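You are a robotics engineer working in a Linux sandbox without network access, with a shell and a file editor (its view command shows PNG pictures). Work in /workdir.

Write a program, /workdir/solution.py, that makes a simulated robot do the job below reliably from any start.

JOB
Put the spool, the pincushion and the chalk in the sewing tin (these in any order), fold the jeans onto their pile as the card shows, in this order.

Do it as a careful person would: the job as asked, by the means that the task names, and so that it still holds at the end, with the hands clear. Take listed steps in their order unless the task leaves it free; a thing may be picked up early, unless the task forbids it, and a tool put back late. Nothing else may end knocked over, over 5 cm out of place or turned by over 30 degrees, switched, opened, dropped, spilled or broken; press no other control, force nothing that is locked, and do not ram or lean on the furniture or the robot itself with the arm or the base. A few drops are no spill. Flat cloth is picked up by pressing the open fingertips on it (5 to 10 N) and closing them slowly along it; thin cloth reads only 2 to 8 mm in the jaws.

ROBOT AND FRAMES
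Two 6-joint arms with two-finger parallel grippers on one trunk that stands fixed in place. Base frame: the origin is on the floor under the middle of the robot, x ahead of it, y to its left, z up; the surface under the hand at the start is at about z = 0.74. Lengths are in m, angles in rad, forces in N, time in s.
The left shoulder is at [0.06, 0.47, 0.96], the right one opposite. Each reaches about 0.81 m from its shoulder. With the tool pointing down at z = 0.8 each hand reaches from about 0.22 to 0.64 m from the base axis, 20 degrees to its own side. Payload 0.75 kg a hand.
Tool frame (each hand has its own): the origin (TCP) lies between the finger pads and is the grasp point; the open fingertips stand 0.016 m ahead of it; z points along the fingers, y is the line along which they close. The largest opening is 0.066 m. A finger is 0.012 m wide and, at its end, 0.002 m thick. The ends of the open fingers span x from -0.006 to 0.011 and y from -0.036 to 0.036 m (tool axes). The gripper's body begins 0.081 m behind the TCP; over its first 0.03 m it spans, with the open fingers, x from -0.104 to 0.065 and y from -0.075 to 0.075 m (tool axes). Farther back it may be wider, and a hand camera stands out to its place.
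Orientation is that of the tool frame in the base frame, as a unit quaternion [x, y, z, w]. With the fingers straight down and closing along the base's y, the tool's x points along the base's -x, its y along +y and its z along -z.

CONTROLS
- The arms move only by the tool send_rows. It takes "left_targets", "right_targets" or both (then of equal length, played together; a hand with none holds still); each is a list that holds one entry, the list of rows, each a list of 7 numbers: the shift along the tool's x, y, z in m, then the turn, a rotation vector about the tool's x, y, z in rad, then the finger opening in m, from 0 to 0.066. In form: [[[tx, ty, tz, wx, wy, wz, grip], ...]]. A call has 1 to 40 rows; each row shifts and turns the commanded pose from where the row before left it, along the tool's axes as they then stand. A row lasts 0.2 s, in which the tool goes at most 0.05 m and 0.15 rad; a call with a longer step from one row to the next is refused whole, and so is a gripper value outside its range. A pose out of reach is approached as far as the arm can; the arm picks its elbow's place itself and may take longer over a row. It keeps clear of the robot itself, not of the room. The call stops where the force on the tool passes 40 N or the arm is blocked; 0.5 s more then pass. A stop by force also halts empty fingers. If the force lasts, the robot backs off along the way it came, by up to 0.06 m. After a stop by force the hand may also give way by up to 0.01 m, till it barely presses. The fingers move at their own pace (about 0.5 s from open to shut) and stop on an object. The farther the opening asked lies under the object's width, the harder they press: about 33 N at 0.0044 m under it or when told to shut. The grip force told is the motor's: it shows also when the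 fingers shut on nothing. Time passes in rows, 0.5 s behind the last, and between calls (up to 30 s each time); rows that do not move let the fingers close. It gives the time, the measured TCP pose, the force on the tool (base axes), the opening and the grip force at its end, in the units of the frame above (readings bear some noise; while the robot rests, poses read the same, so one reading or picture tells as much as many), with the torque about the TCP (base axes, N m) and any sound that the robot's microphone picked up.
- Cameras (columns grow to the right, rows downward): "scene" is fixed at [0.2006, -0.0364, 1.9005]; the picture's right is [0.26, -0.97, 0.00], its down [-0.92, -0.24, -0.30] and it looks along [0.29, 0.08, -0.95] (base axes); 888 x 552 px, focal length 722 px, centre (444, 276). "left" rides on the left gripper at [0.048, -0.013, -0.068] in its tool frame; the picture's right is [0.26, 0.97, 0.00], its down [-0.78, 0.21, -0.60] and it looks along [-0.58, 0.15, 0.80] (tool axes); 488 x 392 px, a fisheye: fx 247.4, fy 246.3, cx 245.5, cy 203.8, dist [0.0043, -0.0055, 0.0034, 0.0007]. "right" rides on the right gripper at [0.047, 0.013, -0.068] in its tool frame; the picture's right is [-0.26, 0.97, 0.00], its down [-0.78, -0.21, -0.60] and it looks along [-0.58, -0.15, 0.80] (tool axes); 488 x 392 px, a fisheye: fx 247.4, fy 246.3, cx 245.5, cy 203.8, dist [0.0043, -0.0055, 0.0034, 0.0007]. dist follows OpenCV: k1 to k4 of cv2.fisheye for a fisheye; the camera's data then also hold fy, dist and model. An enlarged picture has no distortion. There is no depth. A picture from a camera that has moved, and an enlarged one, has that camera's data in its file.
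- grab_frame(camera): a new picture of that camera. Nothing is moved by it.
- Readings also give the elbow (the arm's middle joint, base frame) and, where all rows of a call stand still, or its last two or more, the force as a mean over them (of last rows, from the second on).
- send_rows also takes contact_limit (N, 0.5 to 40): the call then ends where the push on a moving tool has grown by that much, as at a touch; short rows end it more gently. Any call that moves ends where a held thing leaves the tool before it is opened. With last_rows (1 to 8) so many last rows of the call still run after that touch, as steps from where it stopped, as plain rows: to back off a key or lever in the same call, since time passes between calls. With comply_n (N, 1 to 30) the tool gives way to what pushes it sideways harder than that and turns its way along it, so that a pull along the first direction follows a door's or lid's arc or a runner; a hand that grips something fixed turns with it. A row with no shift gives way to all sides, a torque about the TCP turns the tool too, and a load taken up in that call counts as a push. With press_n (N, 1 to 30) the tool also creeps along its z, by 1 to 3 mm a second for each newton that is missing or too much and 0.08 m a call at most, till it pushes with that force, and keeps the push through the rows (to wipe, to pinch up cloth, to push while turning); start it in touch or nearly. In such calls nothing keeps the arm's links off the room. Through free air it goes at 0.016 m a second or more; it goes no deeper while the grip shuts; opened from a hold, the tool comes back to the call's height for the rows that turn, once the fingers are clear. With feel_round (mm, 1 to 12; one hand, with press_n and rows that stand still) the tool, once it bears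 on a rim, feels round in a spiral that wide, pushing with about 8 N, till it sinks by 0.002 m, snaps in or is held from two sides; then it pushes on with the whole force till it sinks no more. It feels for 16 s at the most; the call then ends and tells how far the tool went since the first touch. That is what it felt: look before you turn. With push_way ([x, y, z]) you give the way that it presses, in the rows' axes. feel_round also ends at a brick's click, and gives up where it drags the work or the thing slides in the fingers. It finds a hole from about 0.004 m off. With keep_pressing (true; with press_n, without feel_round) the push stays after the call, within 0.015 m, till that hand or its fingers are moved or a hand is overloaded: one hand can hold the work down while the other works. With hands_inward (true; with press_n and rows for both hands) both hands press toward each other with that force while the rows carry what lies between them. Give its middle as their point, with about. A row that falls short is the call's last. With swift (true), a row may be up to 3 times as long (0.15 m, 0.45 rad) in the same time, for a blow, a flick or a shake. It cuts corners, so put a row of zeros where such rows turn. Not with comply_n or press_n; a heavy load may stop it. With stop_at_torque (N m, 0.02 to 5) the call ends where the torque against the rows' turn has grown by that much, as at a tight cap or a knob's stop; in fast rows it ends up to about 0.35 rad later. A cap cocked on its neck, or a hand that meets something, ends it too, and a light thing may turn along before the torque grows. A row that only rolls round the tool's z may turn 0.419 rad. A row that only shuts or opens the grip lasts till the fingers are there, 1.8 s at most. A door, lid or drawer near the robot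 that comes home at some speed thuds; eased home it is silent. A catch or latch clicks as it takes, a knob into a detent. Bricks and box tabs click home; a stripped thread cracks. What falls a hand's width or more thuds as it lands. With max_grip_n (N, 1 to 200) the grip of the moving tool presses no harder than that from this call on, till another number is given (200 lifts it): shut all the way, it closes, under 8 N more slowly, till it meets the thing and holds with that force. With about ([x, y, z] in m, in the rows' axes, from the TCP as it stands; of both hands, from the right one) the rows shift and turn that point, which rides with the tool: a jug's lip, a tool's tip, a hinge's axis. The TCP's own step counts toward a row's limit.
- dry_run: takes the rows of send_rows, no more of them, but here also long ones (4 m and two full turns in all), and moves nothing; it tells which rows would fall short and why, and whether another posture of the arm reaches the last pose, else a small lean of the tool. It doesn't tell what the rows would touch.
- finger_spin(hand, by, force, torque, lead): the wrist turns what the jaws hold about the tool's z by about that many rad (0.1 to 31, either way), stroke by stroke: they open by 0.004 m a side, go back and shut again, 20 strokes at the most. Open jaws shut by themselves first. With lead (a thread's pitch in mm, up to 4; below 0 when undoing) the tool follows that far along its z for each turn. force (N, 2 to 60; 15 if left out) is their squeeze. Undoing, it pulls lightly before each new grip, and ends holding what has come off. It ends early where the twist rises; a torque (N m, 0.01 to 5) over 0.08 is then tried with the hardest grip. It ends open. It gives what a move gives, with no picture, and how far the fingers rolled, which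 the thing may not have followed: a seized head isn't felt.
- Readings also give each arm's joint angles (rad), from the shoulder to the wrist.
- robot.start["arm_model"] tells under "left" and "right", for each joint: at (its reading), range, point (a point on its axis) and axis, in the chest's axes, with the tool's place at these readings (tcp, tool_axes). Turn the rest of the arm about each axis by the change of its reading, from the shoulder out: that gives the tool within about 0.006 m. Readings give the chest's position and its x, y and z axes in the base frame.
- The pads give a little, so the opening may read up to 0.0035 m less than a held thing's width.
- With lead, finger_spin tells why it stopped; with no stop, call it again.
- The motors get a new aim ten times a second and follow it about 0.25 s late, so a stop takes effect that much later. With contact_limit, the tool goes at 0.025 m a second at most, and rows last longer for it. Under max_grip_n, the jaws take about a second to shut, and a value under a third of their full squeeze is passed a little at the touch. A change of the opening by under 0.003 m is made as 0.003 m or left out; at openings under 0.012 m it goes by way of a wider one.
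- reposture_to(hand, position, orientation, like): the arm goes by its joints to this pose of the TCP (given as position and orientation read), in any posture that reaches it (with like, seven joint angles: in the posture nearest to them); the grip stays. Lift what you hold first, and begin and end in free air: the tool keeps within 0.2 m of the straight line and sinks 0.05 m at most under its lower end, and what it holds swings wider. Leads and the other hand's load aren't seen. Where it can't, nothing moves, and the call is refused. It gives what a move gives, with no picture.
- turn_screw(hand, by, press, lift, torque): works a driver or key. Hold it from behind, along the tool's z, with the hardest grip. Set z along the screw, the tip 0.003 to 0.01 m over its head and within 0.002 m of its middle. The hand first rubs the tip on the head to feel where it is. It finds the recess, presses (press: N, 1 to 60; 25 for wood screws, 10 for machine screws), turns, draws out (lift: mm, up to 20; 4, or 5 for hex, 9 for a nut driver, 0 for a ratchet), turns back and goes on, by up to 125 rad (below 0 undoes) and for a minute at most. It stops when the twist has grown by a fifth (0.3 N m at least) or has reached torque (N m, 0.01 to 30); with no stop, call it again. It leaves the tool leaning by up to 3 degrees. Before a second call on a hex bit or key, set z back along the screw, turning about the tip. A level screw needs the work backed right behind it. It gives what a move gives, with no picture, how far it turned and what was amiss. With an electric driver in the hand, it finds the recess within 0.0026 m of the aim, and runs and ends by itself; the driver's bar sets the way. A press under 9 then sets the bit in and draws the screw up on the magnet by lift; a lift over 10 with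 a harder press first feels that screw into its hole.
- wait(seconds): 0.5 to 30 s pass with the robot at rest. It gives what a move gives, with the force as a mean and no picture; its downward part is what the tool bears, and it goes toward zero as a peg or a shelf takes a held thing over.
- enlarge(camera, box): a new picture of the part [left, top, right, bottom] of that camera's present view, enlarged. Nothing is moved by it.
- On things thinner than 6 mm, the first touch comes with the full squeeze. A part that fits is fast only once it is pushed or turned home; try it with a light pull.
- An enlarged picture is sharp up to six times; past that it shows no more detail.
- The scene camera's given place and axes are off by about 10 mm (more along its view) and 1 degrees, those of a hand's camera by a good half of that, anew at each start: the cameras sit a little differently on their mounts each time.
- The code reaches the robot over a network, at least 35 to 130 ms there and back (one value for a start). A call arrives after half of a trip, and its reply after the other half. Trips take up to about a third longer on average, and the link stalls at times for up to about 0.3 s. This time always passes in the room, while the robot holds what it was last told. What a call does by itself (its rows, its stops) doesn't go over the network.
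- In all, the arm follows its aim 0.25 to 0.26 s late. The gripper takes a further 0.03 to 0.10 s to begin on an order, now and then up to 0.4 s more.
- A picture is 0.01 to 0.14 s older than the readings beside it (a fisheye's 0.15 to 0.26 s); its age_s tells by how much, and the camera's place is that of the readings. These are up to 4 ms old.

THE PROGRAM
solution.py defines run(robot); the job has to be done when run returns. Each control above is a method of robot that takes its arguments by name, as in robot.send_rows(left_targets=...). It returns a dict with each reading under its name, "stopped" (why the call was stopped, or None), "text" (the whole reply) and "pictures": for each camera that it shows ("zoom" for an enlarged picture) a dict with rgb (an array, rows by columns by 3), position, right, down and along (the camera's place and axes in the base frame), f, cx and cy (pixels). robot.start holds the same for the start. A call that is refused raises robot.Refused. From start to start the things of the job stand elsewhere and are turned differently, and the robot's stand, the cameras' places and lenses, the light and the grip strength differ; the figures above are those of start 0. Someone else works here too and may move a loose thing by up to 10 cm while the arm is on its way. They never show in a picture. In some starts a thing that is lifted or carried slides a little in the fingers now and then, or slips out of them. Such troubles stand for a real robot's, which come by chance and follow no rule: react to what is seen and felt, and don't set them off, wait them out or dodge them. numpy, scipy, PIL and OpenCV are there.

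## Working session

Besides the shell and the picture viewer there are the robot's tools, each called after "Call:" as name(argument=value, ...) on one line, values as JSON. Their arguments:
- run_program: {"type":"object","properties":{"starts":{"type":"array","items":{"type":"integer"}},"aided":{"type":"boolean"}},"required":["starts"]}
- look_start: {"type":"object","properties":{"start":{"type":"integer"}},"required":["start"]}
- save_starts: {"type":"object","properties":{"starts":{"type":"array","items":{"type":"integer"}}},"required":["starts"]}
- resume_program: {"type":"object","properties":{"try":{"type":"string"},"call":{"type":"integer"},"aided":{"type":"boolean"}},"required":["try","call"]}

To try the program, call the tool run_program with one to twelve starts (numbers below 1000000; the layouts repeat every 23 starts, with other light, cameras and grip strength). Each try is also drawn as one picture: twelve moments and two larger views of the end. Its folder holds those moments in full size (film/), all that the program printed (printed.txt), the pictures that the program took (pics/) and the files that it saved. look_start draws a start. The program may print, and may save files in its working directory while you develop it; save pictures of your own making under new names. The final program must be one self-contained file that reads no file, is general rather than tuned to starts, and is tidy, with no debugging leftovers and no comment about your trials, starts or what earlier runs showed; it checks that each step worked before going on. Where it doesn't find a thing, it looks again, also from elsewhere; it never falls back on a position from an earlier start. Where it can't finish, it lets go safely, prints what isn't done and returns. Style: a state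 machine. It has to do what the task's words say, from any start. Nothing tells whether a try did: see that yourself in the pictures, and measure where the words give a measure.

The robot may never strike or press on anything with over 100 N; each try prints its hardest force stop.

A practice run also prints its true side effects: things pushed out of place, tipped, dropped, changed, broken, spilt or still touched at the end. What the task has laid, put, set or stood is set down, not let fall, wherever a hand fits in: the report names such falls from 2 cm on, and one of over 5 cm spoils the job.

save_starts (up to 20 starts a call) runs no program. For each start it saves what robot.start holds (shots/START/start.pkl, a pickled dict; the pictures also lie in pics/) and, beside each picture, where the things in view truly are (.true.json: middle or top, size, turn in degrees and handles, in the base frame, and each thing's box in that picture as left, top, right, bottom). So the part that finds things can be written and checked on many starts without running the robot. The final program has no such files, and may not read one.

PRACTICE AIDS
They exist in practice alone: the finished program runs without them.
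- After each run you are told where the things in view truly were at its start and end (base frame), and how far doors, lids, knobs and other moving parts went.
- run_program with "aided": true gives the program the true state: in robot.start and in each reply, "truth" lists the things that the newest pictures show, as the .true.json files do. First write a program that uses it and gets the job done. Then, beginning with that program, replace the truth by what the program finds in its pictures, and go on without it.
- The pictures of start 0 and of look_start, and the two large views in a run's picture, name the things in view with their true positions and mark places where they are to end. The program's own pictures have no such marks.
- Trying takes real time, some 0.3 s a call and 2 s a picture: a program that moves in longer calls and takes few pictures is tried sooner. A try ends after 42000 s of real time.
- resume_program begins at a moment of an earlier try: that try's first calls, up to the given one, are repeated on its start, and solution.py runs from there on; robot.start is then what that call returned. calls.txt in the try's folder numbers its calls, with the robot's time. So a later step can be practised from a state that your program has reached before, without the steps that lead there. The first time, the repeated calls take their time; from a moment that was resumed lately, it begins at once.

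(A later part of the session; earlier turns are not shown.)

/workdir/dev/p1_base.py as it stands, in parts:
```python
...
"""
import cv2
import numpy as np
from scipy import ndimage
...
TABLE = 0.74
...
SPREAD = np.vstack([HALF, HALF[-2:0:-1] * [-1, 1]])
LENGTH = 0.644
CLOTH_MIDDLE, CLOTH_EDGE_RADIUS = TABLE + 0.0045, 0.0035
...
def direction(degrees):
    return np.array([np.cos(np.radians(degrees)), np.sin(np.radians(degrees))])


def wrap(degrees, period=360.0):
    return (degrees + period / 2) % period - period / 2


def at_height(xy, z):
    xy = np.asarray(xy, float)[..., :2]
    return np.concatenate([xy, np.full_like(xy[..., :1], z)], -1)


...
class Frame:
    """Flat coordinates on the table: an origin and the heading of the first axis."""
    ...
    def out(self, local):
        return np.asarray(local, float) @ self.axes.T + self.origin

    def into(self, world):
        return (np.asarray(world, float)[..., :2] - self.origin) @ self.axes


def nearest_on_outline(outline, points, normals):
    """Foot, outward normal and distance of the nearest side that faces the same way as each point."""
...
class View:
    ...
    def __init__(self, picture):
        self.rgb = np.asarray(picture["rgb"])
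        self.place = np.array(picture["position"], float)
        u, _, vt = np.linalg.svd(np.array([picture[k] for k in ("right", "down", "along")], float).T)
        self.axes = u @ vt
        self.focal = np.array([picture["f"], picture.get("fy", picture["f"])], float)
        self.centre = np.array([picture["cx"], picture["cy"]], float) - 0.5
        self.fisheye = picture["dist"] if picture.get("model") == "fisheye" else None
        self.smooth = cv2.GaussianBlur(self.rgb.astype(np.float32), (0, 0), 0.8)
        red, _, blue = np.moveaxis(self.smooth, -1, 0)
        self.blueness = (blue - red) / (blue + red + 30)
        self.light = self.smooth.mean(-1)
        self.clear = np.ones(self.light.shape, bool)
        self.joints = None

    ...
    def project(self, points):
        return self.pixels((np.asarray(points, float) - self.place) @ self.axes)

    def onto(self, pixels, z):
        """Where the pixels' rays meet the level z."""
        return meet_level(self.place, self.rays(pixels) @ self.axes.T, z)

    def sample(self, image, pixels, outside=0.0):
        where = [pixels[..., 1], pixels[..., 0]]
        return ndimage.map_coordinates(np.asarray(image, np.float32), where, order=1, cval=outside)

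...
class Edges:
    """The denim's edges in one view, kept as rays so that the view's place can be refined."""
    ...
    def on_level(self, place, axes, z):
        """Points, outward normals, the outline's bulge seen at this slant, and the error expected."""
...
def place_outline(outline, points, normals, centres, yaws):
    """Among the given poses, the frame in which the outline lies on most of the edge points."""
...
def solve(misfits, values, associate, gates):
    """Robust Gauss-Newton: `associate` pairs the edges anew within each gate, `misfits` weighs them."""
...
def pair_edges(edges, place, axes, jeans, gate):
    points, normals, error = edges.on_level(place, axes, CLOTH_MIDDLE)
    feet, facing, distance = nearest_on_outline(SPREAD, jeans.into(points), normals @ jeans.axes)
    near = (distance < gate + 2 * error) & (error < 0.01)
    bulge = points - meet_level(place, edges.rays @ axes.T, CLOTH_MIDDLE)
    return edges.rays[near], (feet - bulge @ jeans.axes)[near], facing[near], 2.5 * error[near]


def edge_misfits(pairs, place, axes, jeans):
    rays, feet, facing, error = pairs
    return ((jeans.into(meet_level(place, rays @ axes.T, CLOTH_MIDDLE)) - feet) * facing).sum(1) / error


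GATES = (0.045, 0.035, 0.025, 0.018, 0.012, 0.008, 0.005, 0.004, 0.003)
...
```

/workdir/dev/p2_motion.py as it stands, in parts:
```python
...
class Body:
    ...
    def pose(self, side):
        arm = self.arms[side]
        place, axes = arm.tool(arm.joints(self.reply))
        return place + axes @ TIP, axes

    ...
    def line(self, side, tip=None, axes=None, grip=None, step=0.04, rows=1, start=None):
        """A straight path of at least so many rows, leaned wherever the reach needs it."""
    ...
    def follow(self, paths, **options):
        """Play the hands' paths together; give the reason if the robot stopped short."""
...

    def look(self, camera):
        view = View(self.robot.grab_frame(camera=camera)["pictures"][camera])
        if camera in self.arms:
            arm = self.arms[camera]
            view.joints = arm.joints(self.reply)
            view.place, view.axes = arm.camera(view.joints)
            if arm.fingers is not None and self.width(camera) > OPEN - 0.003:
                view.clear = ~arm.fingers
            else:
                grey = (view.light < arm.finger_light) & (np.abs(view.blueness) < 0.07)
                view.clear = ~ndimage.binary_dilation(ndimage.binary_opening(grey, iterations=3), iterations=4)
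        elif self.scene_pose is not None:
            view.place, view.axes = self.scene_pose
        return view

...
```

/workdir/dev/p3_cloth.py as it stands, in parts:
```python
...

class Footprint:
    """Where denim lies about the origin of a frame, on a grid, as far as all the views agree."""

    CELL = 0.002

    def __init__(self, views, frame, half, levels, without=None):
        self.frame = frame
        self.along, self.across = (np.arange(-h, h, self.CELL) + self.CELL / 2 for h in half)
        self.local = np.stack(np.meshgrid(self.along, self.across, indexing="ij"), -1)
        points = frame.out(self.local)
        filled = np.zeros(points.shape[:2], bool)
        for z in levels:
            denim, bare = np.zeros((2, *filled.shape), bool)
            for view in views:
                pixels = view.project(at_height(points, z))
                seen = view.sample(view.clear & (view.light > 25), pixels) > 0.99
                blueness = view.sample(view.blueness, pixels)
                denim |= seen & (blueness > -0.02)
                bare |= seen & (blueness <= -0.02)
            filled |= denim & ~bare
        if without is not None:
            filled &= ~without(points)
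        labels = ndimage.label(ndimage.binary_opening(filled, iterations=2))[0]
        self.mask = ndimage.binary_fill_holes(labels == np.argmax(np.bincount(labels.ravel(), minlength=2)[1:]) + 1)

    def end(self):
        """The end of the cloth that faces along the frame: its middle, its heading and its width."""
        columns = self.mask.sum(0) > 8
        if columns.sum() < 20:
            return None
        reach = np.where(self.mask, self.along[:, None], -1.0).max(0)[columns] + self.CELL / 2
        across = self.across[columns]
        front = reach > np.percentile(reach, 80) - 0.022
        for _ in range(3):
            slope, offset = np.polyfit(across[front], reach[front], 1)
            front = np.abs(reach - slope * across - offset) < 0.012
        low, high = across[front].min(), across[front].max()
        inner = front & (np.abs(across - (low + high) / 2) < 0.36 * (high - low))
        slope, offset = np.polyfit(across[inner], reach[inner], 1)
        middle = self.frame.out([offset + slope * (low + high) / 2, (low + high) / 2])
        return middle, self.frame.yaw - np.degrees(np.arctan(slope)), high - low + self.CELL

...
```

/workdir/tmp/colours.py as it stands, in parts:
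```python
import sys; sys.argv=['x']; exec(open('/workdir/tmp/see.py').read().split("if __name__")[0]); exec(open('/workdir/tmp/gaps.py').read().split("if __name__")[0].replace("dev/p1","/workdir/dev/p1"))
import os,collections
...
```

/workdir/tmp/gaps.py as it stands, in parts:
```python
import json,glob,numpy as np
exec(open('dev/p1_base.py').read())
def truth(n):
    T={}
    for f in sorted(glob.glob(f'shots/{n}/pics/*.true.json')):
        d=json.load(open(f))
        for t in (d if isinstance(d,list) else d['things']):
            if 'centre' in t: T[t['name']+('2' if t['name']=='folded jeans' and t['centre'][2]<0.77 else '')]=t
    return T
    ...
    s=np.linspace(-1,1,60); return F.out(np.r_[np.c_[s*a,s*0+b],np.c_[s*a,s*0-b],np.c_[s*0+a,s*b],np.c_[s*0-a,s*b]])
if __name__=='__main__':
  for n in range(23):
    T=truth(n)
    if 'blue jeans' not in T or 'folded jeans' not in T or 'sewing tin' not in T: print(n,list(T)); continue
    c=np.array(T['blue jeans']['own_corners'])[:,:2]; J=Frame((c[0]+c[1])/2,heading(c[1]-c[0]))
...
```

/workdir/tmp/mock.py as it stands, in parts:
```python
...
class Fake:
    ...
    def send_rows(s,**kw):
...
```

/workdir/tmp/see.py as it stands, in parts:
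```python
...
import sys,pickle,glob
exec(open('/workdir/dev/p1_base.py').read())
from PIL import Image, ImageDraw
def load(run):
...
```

```bash
cd /workdir && grep -h calibrated runs/011_start*/log.txt | cut -c11-17 | tr '\n' ' ' && python3 - <<'E'
s=open('dev/p1_base.py').read()
s=s.replace("""        red, _, blue = np.moveaxis(self.smooth, -1, 0)
        self.blueness = (blue - red) / (blue + red + 30)
""","""        red, green, blue = np.moveaxis(self.smooth, -1, 0)
        self.blueness = (blue - red) / (blue + red + 30)
        self.redness = (red - green) / (red + green + 10)
        self.yellowness = (green - blue) / (green + blue + 10)
""")
s=s.replace("import cv2\n","from collections import Counter\n\nimport cv2\n")
s+='''

def find_spread(views, guess):
    """The frame of the spread jeans, near the guess, and the share of their edges that fits it."""
    edges = [Edges(view, 400) for view in views]
    seen = [e.on_level(e.view.place, e.view.axes, CLOTH_MIDDLE) for e in edges]
    points, normals, error = (np.concatenate(part) for part in zip(*seen))
    points, normals = points[error < 0.006], normals[error < 0.006]
    if len(points) < 150:
        return guess, 0.0
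    centres = guess.out((0, LENGTH / 2)) + np.mgrid[-0.12:0.121:0.012, -0.12:0.121:0.012].reshape(2, -1).T
    rough = place_outline(SPREAD, points[::2], normals[::2], centres, guess.yaw + np.arange(-15, 16, 3))
    frame = lambda values: Frame(values[:2], np.degrees(values[2]))

    def associate(values, gate):
        return [pair_edges(e, e.view.place, e.view.axes, frame(values), gate) for e in edges]

    def misfits(values, pairs):
        parts = np.concatenate([edge_misfits(p, e.view.place, e.view.axes, frame(values)) for e, p in zip(edges, pairs)])
        return parts, np.ones(len(parts), bool)

    jeans = frame(solve(misfits, np.r_[rough.origin, np.radians(rough.yaw)], associate, GATES[2:-2])[0])
    local = jeans.into(points)
    own = (np.abs(local[:, 0]) < 0.25) & (local[:, 1] > -0.015) & (local[:, 1] < LENGTH + 0.05)
    distance = nearest_on_outline(SPREAD, local[own], normals[own] @ jeans.axes)[2]
    return jeans, float(np.mean(distance < 0.012)) if own.sum() > 100 else 0.0
'''
open('dev/p1_base.py','w').write(s)
s=open('dev/p2_motion.py').read()
s=s.replace('''    def look(self, camera):''','''    def settle(self, side, tip, axes=None, tolerance=0.0025):
        """Make up for what the soft joints have left of the way to this place."""
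        for _ in range(2):
            if np.linalg.norm(self.pose(side)[0] - tip) > tolerance:
                self.follow({side: self.line(side, tip, axes, rows=2)})

    def grip(self, side, opening, **options):
        """Open or shut the fingers where they are."""
        self.reply = self.robot.send_rows(**{side + "_targets": [[[0.0] * 6 + [float(opening)]] * 2]}, **options)
        self.arms[side].grip = opening

    def look(self, camera):''')
open('dev/p2_motion.py','w').write(s)
s=open('dev/p3_cloth.py').read()
a=s.index("class Footprint:"); b=s.index("    def end(self):")
s=s[:a]+'''class Footprint:
    """Where denim lies about the origin of a frame, on a grid, as far as all the views agree.

    Of several pieces it is the one that covers most of the grid's part `core` (in the frame's axes).
    """

    CELL = 0.002

    def __init__(self, views, frame, half, levels, core):
        self.frame = frame
        self.along, self.across = (np.arange(-h, h, self.CELL) + self.CELL / 2 for h in half)
        self.local = np.stack(np.meshgrid(self.along, self.across, indexing="ij"), -1)
        points = frame.out(self.local)
        filled = np.zeros(points.shape[:2], bool)
        for z in levels:
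            denim, bare = np.zeros((2, *filled.shape), bool)
            for view in views:
                pixels = view.project(at_height(points, z))
                seen = view.sample(view.clear & (view.light > 25), pixels) > 0.99
                blueness = view.sample(view.blueness, pixels)
                denim |= seen & (blueness > 0.01)
                bare |= seen & (blueness < -0.01)
            filled |= denim & ~bare
        labels = ndimage.label(ndimage.binary_opening(ndimage.binary_closing(filled, iterations=2), iterations=2))[0]
        chosen = np.argmax(np.bincount(labels[core(self.local)], minlength=2)[1:]) + 1
        self.mask = ndimage.binary_fill_holes(labels == chosen)

'''+s[b:]
open('dev/p3_cloth.py','w').write(s)
E
cat > dev/p4_things.py <<'E'


# ---------------------------------------------------------------- seeing the small things

def ramp(values, low, high):
    return np.clip((values - low) / (high - low), 0, 1)


def rings(*levels):
    """Points of a round body, from (radius, z) pairs."""
    circle = np.array([direction(angle) for angle in range(0, 360, 20)])
    return np.concatenate([at_height(radius * circle, z) for radius, z in levels])


def block(length, width, height, corner=0.0):
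    rim = np.array([np.sign(direction(a)) * ([length / 2 - corner, width / 2 - corner]) + corner * direction(a)
                    for a in range(10, 360, 18)])
    return np.concatenate([at_height(rim, 0.0), at_height(rim, height)])


class Shape:
    """One way that a thing can rest: convex parts, each coloured or not, and the height to grip it at."""

    def __init__(self, parts, grip_height, is_round=False, rarity=0.0):
        self.parts, self.grip_height, self.is_round, self.rarity = parts, grip_height, is_round, rarity
        self.points = np.concatenate([points for points, _ in parts])
        self.height = self.points[:, 2].max()

    def on_its_side(self):
        radius = self.points[:, 0].max()
        parts = [(points[:, ::-1] + [-self.height / 2, 0, radius], coloured) for points, coloured in self.parts]
        return Shape(parts, radius, rarity=0.12)


SPOOL = Shape([(rings((0.017, 0.0), (0.017, 0.004)), False), (rings((0.0155, 0.004), (0.0155, 0.036)), True),
               (rings((0.017, 0.036), (0.017, 0.04)), False)], 0.018, is_round=True)
CUSHION = Shape([(rings((0.024, 0.0), (0.024, 0.013)), False),
                 (rings((0.022, 0.013), (0.022, 0.019), (0.018, 0.027), (0.009, 0.033)), True)], 0.008, is_round=True)
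SHAPES = {
    "spool": [SPOOL, SPOOL.on_its_side()],
    "chalk": [Shape([(block(0.05, 0.032, 0.02), True)], 0.01),
              Shape([(block(0.05, 0.02, 0.032), True)], 0.014, rarity=0.06),
              Shape([(block(0.032, 0.02, 0.05), True)], 0.02, rarity=0.06)],
    "pincushion": [CUSHION, CUSHION.on_its_side()],
    "tin": [Shape([(block(0.17, 0.115, 0.035, 0.012), True)], 0.0)],
}
COLOURS = {
    "spool": lambda red, yellow: ramp(yellow, 0.23, 0.33) * ramp(red, 0.02, 0.06) * ramp(red, 0.36, 0.28),
    "chalk": lambda red, yellow: ramp(yellow, 0.06, 0.01) * ramp(red, 0.03, 0.07) * ramp(red, 0.36, 0.3),
    "pincushion": lambda red, yellow: ramp(red, -0.02, -0.08) * ramp(yellow, 0.01, 0.06),
    "tin": lambda red, yellow: ramp(red, 0.24, 0.32) * ramp(yellow, 0.22, 0.15),
}
THINGS = ("spool", "chalk", "pincushion")
TIN_INSIDE, TIN_FLOOR = np.array([0.082, 0.0545]), TABLE + 0.004
PILE_HALF, PILE_TOP = np.array([0.12, 0.093]), TABLE + 0.052


class Sighting:
    """A thing as it was seen: its shape, its frame, what it stands on and how well the picture fits."""

    def __init__(self, name, shape, frame, ground, fit=0.0):
        self.name, self.shape, self.frame, self.ground, self.fit = name, shape, frame, ground, fit
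        self.place = frame.origin

    def outline(self):
        return self.frame.out(self.shape.points[:, :2])

    def width_along(self, degrees):
        return float(np.ptp(self.outline() @ direction(degrees)))

    def drawn(self, view, window):
        """Its coloured part as the view would show it, within a window of the picture."""
        image = np.zeros(view.clear[window].shape, np.uint8)
        parts = [(np.c_[self.frame.out(points[:, :2]), points[:, 2] + self.ground], coloured)
                 for points, coloured in self.shape.parts]
        for points, coloured in sorted(parts, key=lambda part: -np.linalg.norm(part[0].mean(0) - view.place)):
            pixels = view.project(points) - [window[1].start, window[0].start]
            cv2.fillConvexPoly(image, cv2.convexHull(np.round(pixels * 8).astype(np.int32)), int(coloured), shift=3)
        return (image > 0) & view.clear[window]


def fit_blob(view, name, blob, window, ground_at):
    """The resting pose of the thing whose picture matches this patch of its colour best."""
    centre = lambda mask: np.argwhere(mask).mean(0)[::-1] + [window[1].start, window[0].start]
    middle = centre(blob)

    def placed(shape, yaw, place, ground):
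        level = ground + shape.height / 2
        for _ in range(3):
            sighting = Sighting(name, shape, Frame(place, yaw), ground)
            drawn = sighting.drawn(view, window)
            if not drawn.any():
                break
            sighting.fit = (drawn & blob).sum() / (drawn | blob).sum() - shape.rarity
            place = place + view.onto(middle, level) - view.onto(centre(drawn), level)
        return sighting

    found = []
    for shape in SHAPES[name]:
        ground = ground_at(view, middle, shape.height / 2)
        place = view.onto(middle, ground + shape.height / 2)
        yaws = [0] if shape.is_round else range(0, 360 if name == "pincushion" else 180, 15)
        best = max((placed(shape, yaw, place, ground) for yaw in yaws), key=lambda s: s.fit)
        turns = [0] if shape.is_round else range(-8, 9, 2)
        found += [placed(shape, best.frame.yaw + t, best.place, ground) for t in turns]
    return max(found, key=lambda s: s.fit)


def spot(view, name, ground_at, farthest=0.6):
    """The best sighting of a thing in a view, or None."""
    mask = (COLOURS[name](view.redness, view.yellowness) > 0.5) & view.clear & (view.light > 25)
    labels = ndimage.label(ndimage.binary_opening(mask))[0]
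    size = np.ptp(SHAPES[name][0].points, axis=0).max()
    found = []
    for label, box in enumerate(ndimage.find_objects(labels), 1):
        pixels = np.argwhere(labels[box] == label)[:, ::-1] + [box[1].start, box[0].start]
        place = view.onto(pixels.mean(0), TABLE + 0.015)
        distance = np.linalg.norm(at_height(place, TABLE) - view.place)
        span = size / distance * view.focal[0]
        on_table = 0.15 < place[0] < 0.86 and abs(place[1]) < 0.8 and distance < farthest
        if not on_table or not max(12, 0.06 * span ** 2) < len(pixels) < 2.5 * span ** 2:
            continue
        window = tuple(slice(max(0, int(side.start - span)), int(side.stop + span)) for side in box)
        blob = ndimage.binary_fill_holes(labels[window] == label)
        if name == "tin":
            hull = cv2.convexHull((pixels - [window[1].start, window[0].start]).astype(np.int32))
            blob = (cv2.fillConvexPoly(blob.astype(np.uint8), hull, 1) > 0) & view.clear[window]
        found.append(fit_blob(view, name, blob, window, ground_at))
    best = max(found, key=lambda s: s.fit, default=None)
    return best if best is not None and best.fit > 0.4 else None
E
cat > tmp/spot.py <<'E'
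import sys,time; names=sys.argv[1].split(','); sys.argv=['x']; exec(open('/workdir/tmp/see.py').read().split("if __name__")[0]); exec(open('/workdir/tmp/gaps.py').read().split("if __name__")[0].replace("dev/p1","/workdir/dev/p1")); exec(open('/workdir/dev/p4_things.py').read())
np.set_printoptions(precision=1,suppress=True,linewidth=200)
for name in names:
  rows=[]; t0=time.time(); n=0
  for run in sorted(glob.glob('runs/011_start*')):
    s=int(run.split('start')[1]); vs,_=load(run[5:]); T=truth(s)['sewing tin' if name=='tin' else name]; out=[]
    for k,v in vs.items():
        if not k.startswith('cal'): continue
        f=spot(v,name,lambda *a:TABLE); n+=1
        if f is None: continue
        e=(f.place-T['centre'][:2])*1000; d=np.linalg.norm(v.place-T['centre']); dy=wrap(f.frame.yaw-T['yaw']+(90 if name=='tin' else 0),180) if not f.shape.is_round else 0
        rows.append((np.hypot(*e),f.fit,d,SHAPES[name].index(f.shape),abs(dy))); out.append((f.fit,f'{k[3:]} f{f.fit:.2f} d{d:.2f} s{rows[-1][3]} e{e[0]:.0f},{e[1]:.0f},{dy:.0f}'))
    out.sort(reverse=True); print(name,s,len(out),' | '.join(o[1] for o in out[:2]+out[2:][-1:]))
  r=np.array(rows); print('  err',np.percentile(r[:,0],[50,90,100]),'time',(time.time()-t0)/n)
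E
python3 tmp/spot.py spool,chalk,pincushion,tin
```

```text
 0.7360  0.6870  0.6660  0.7661  0.7018  0.8113  0.8362  0.7781  0.6909  0.6841  0.6112  0.8387 spool 1 6 1l f0.87 d0.48 s0 e-2,7,0 | 8l f0.85 d0.50 s0 e1,10,0 | 5l f0.79 d0.55 s0 e2,13,0
spool 10 4 6l f0.90 d0.51 s0 e5,17,0 | 7l f0.84 d0.53 s0 e-0,12,0 | 1l f0.73 d0.44 s0 e6,5,0
spool 11 7 8l f0.93 d0.45 s0 e-2,2,0 | 6l f0.93 d0.47 s0 e-2,4,0 | 2l f0.80 d0.25 s0 e-6,0,0
spool 13 6 4l f0.91 d0.42 s0 e8,-3,0 | 8l f0.86 d0.49 s0 e8,-5,0 | 0l f0.82 d0.51 s0 e7,-5,0
spool 16 8 1l f0.91 d0.45 s0 e2,-2,0 | 6l f0.90 d0.49 s0 e7,3,0 | 2l f0.84 d0.26 s0 e1,-1,0
spool 18 6 4l f0.88 d0.38 s0 e-3,8,0 | 0l f0.87 d0.45 s0 e-3,4,0 | 7l f0.81 d0.42 s0 e-3,9,0
spool 20 7 7l f0.91 d0.42 s0 e-6,16,0 | 2l f0.89 d0.28 s0 e-5,11,0 | 8l f0.82 d0.46 s0 e-2,14,0
spool 4 6 7l f0.92 d0.50 s0 e13,5,0 | 6l f0.91 d0.54 s0 e15,8,0 | 1l f0.81 d0.49 s0 e12,1,0
spool 5 5 7l f0.88 d0.42 s0 e-5,9,0 | 8l f0.87 d0.43 s0 e-2,6,0 | 2l f0.67 d0.24 s0 e-4,6,0
spool 7 7 4l f0.93 d0.33 s0 e7,-1,0 | 8l f0.90 d0.41 s0 e7,0,0 | 4r f0.84 d0.59 s0 e6,-0,0
spool 8 4 0l f0.86 d0.48 s0 e4,1,0 | 1l f0.86 d0.52 s0 e5,1,0 | 8l f0.79 d0.57 s0 e5,4,0
spool 9 7 4l f0.94 d0.42 s0 e5,1,0 | 5l f0.91 d0.53 s0 e3,0,0 | 1l f0.64 d0.52 s0 e1,-1,0
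  err [ 6.8 14.5 18.8] time 0.02785266880635862
chalk 1 8 2l f0.82 d0.28 s0 e-3,2,4 | 4l f0.79 d0.35 s0 e-4,6,-5 | 4r f0.60 d0.61 s0 e-7,-3,-18
chalk 10 7 2l f0.88 d0.25 s0 e1,2,1 | 1l f0.83 d0.43 s0 e4,-2,-5 | 8l f0.76 d0.45 s0 e5,3,-12
chalk 11 6 1l f0.83 d0.52 s0 e-5,1,-6 | 0l f0.82 d0.48 s0 e-6,-0,-6 | 6l f0.70 d0.57 s0 e-10,17,-89
chalk 13 7 7l f0.87 d0.41 s0 e12,-4,-4 | 4l f0.81 d0.38 s0 e8,-2,-10 | 8l f0.75 d0.45 s0 e9,-6,14
chalk 16 7 2l f0.91 d0.30 s0 e2,-2,0 | 5l f0.83 d0.58 s2 e-1,-1,-17 | 6l f0.50 d0.57 s0 e9,9,7
chalk 18 8 5l f0.85 d0.46 s0 e-7,7,-9 | 4l f0.82 d0.34 s0 e-4,5,9 | 4r f0.68 d0.61 s0 e-2,4,43
chalk 20 7 2l f0.90 d0.26 s0 e-9,11,7 | 1l f0.87 d0.45 s0 e-7,8,12 | 5l f0.70 d0.51 s0 e-3,17,50
chalk 4 9 7l f0.90 d0.37 s0 e11,-4,14 | 2l f0.86 d0.30 s0 e7,-7,5 | 4r f0.70 d0.58 s0 e3,-12,-14
chalk 5 8 2l f0.92 d0.29 s0 e-5,6,-2 | 1l f0.92 d0.49 s0 e-6,6,0 | 5l f0.79 d0.54 s0 e-13,4,-5
chalk 7 7 2l f0.88 d0.28 s0 e6,-3,3 | 4l f0.85 d0.44 s0 e13,3,-23 | 1l f0.64 d0.49 s0 e16,4,84
chalk 8 6 4l f0.90 d0.37 s0 e3,0,9 | 2l f0.85 d0.29 s0 e3,-1,-4 | 5l f0.65 d0.49 s0 e10,8,88
chalk 9 7 2l f0.90 d0.27 s0 e2,-1,3 | 0l f0.81 d0.43 s0 e1,-1,10 | 5l f0.59 d0.50 s0 e14,12,-68
  err [ 7.4 14.5 19.7] time 0.032093063548759175
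pincushion 1 7 2r f0.81 d0.30 s0 e-3,6,0 | 5r f0.77 d0.53 s0 e-7,4,0 | 6r f0.67 d0.51 s0 e-3,2,0
pincushion 10 8 2r f0.84 d0.26 s0 e3,1,0 | 8r f0.74 d0.41 s0 e2,2,0 | 6r f0.61 d0.43 s0 e-4,3,0
pincushion 11 5 2r f0.79 d0.30 s0 e-4,0,0 | 0r f0.73 d0.49 s0 e-5,1,0 | 6r f0.64 d0.54 s0 e-6,3,0
pincushion 13 6 2r f0.83 d0.25 s0 e-2,-3,0 | 4r f0.77 d0.37 s0 e-3,-3,0 | 6r f0.62 d0.45 s0 e-4,-5,0
pincushion 16 6 2r f0.87 d0.28 s0 e-5,-3,0 | 7r f0.84 d0.38 s0 e-5,-0,0 | 6r f0.69 d0.43 s0 e-8,-2,0
pincushion 18 7 2r f0.76 d0.34 s0 e2,7,0 | 0r f0.71 d0.53 s0 e1,6,0 | 6r f0.60 d0.55 s0 e1,9,0
pincushion 20 6 2r f0.83 d0.28 s0 e2,13,0 | 7r f0.81 d0.47 s0 e4,15,0 | 4r f0.56 d0.43 s0 e-3,20,0
pincushion 4 5 2r f0.82 d0.28 s0 e0,-1,0 | 0r f0.68 d0.45 s0 e-3,-3,0 | 6r f0.59 d0.51 s0 e-5,1,0
pincushion 5 6 2r f0.88 d0.34 s0 e3,9,0 | 0r f0.84 d0.52 s0 e2,9,0 | 6r f0.73 d0.51 s0 e-1,10,0
pincushion 7 6 0r f0.80 d0.41 s0 e2,-2,0 | 1r f0.77 d0.44 s0 e2,-1,0 | 6r f0.63 d0.49 s0 e2,-1,0
pincushion 8 10 7r f0.82 d0.35 s0 e1,2,0 | 3r f0.82 d0.24 s0 e0,2,0 | 4l f0.67 d0.59 s0 e-5,10,0
pincushion 9 7 2r f0.84 d0.28 s0 e-2,0,0 | 0r f0.75 d0.46 s0 e-5,-1,0 | 6r f0.61 d0.50 s0 e-8,4,0
  err [ 5.  10.1 20. ] time 0.02518108818266127
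tin 1 7 2l f0.98 d0.25 s0 e-6,5,0 | 1l f0.97 d0.33 s0 e-5,6,0 | 6l f0.52 d0.32 s0 e-41,32,86
tin 10 6 5l f0.99 d0.43 s0 e-1,10,2 | 1l f0.97 d0.36 s0 e3,3,0 | 8l f0.73 d0.40 s0 e-6,24,36
tin 11 7 0l f0.97 d0.35 s0 e-5,-1,0 | 2l f0.97 d0.25 s0 e-5,-2,0 | 8l f0.90 d0.41 s0 e-1,4,-7
tin 13 7 2l f0.99 d0.25 s0 e9,-2,0 | 1l f0.96 d0.36 s0 e11,-1,-2 | 5l f0.79 d0.41 s0 e-14,22,79
tin 16 7 2l f0.97 d0.25 s0 e1,-2,0 | 0l f0.96 d0.35 s0 e1,-2,0 | 8l f0.70 d0.41 s0 e28,23,-68
tin 18 8 2l f0.97 d0.25 s0 e-4,4,2 | 3l f0.96 d0.26 s0 e-1,5,0 | 5l f0.72 d0.38 s0 e-14,11,8
tin 20 8 8l f0.98 d0.34 s0 e-6,13,0 | 7l f0.97 d0.33 s0 e-7,14,2 | 5l f0.71 d0.37 s0 e-17,8,-9
tin 4 9 7l f0.97 d0.35 s0 e7,5,0 | 1l f0.97 d0.34 s0 e9,0,0 | 6l f0.62 d0.33 s0 e54,18,58
tin 5 6 2l f0.98 d0.25 s0 e-4,5,0 | 5l f0.94 d0.43 s0 e-2,10,0 | 8l f0.74 d0.40 s0 e28,33,-83
tin 7 7 5l f0.97 d0.44 s0 e2,8,4 | 0l f0.97 d0.33 s0 e4,-1,0 | 8l f0.72 d0.40 s0 e36,26,-83
tin 8 7 5l f0.96 d0.47 s0 e8,7,0 | 1l f0.96 d0.39 s0 e3,4,0 | 8l f0.87 d0.44 s0 e-1,8,6
tin 9 8 2l f0.98 d0.24 s0 e2,1,0 | 8l f0.96 d0.39 s0 e3,6,4 | 6l f0.50 d0.39 s0 e25,-13,-26
  err [ 8.  34.5 58.9] time 0.02741870063322562
```

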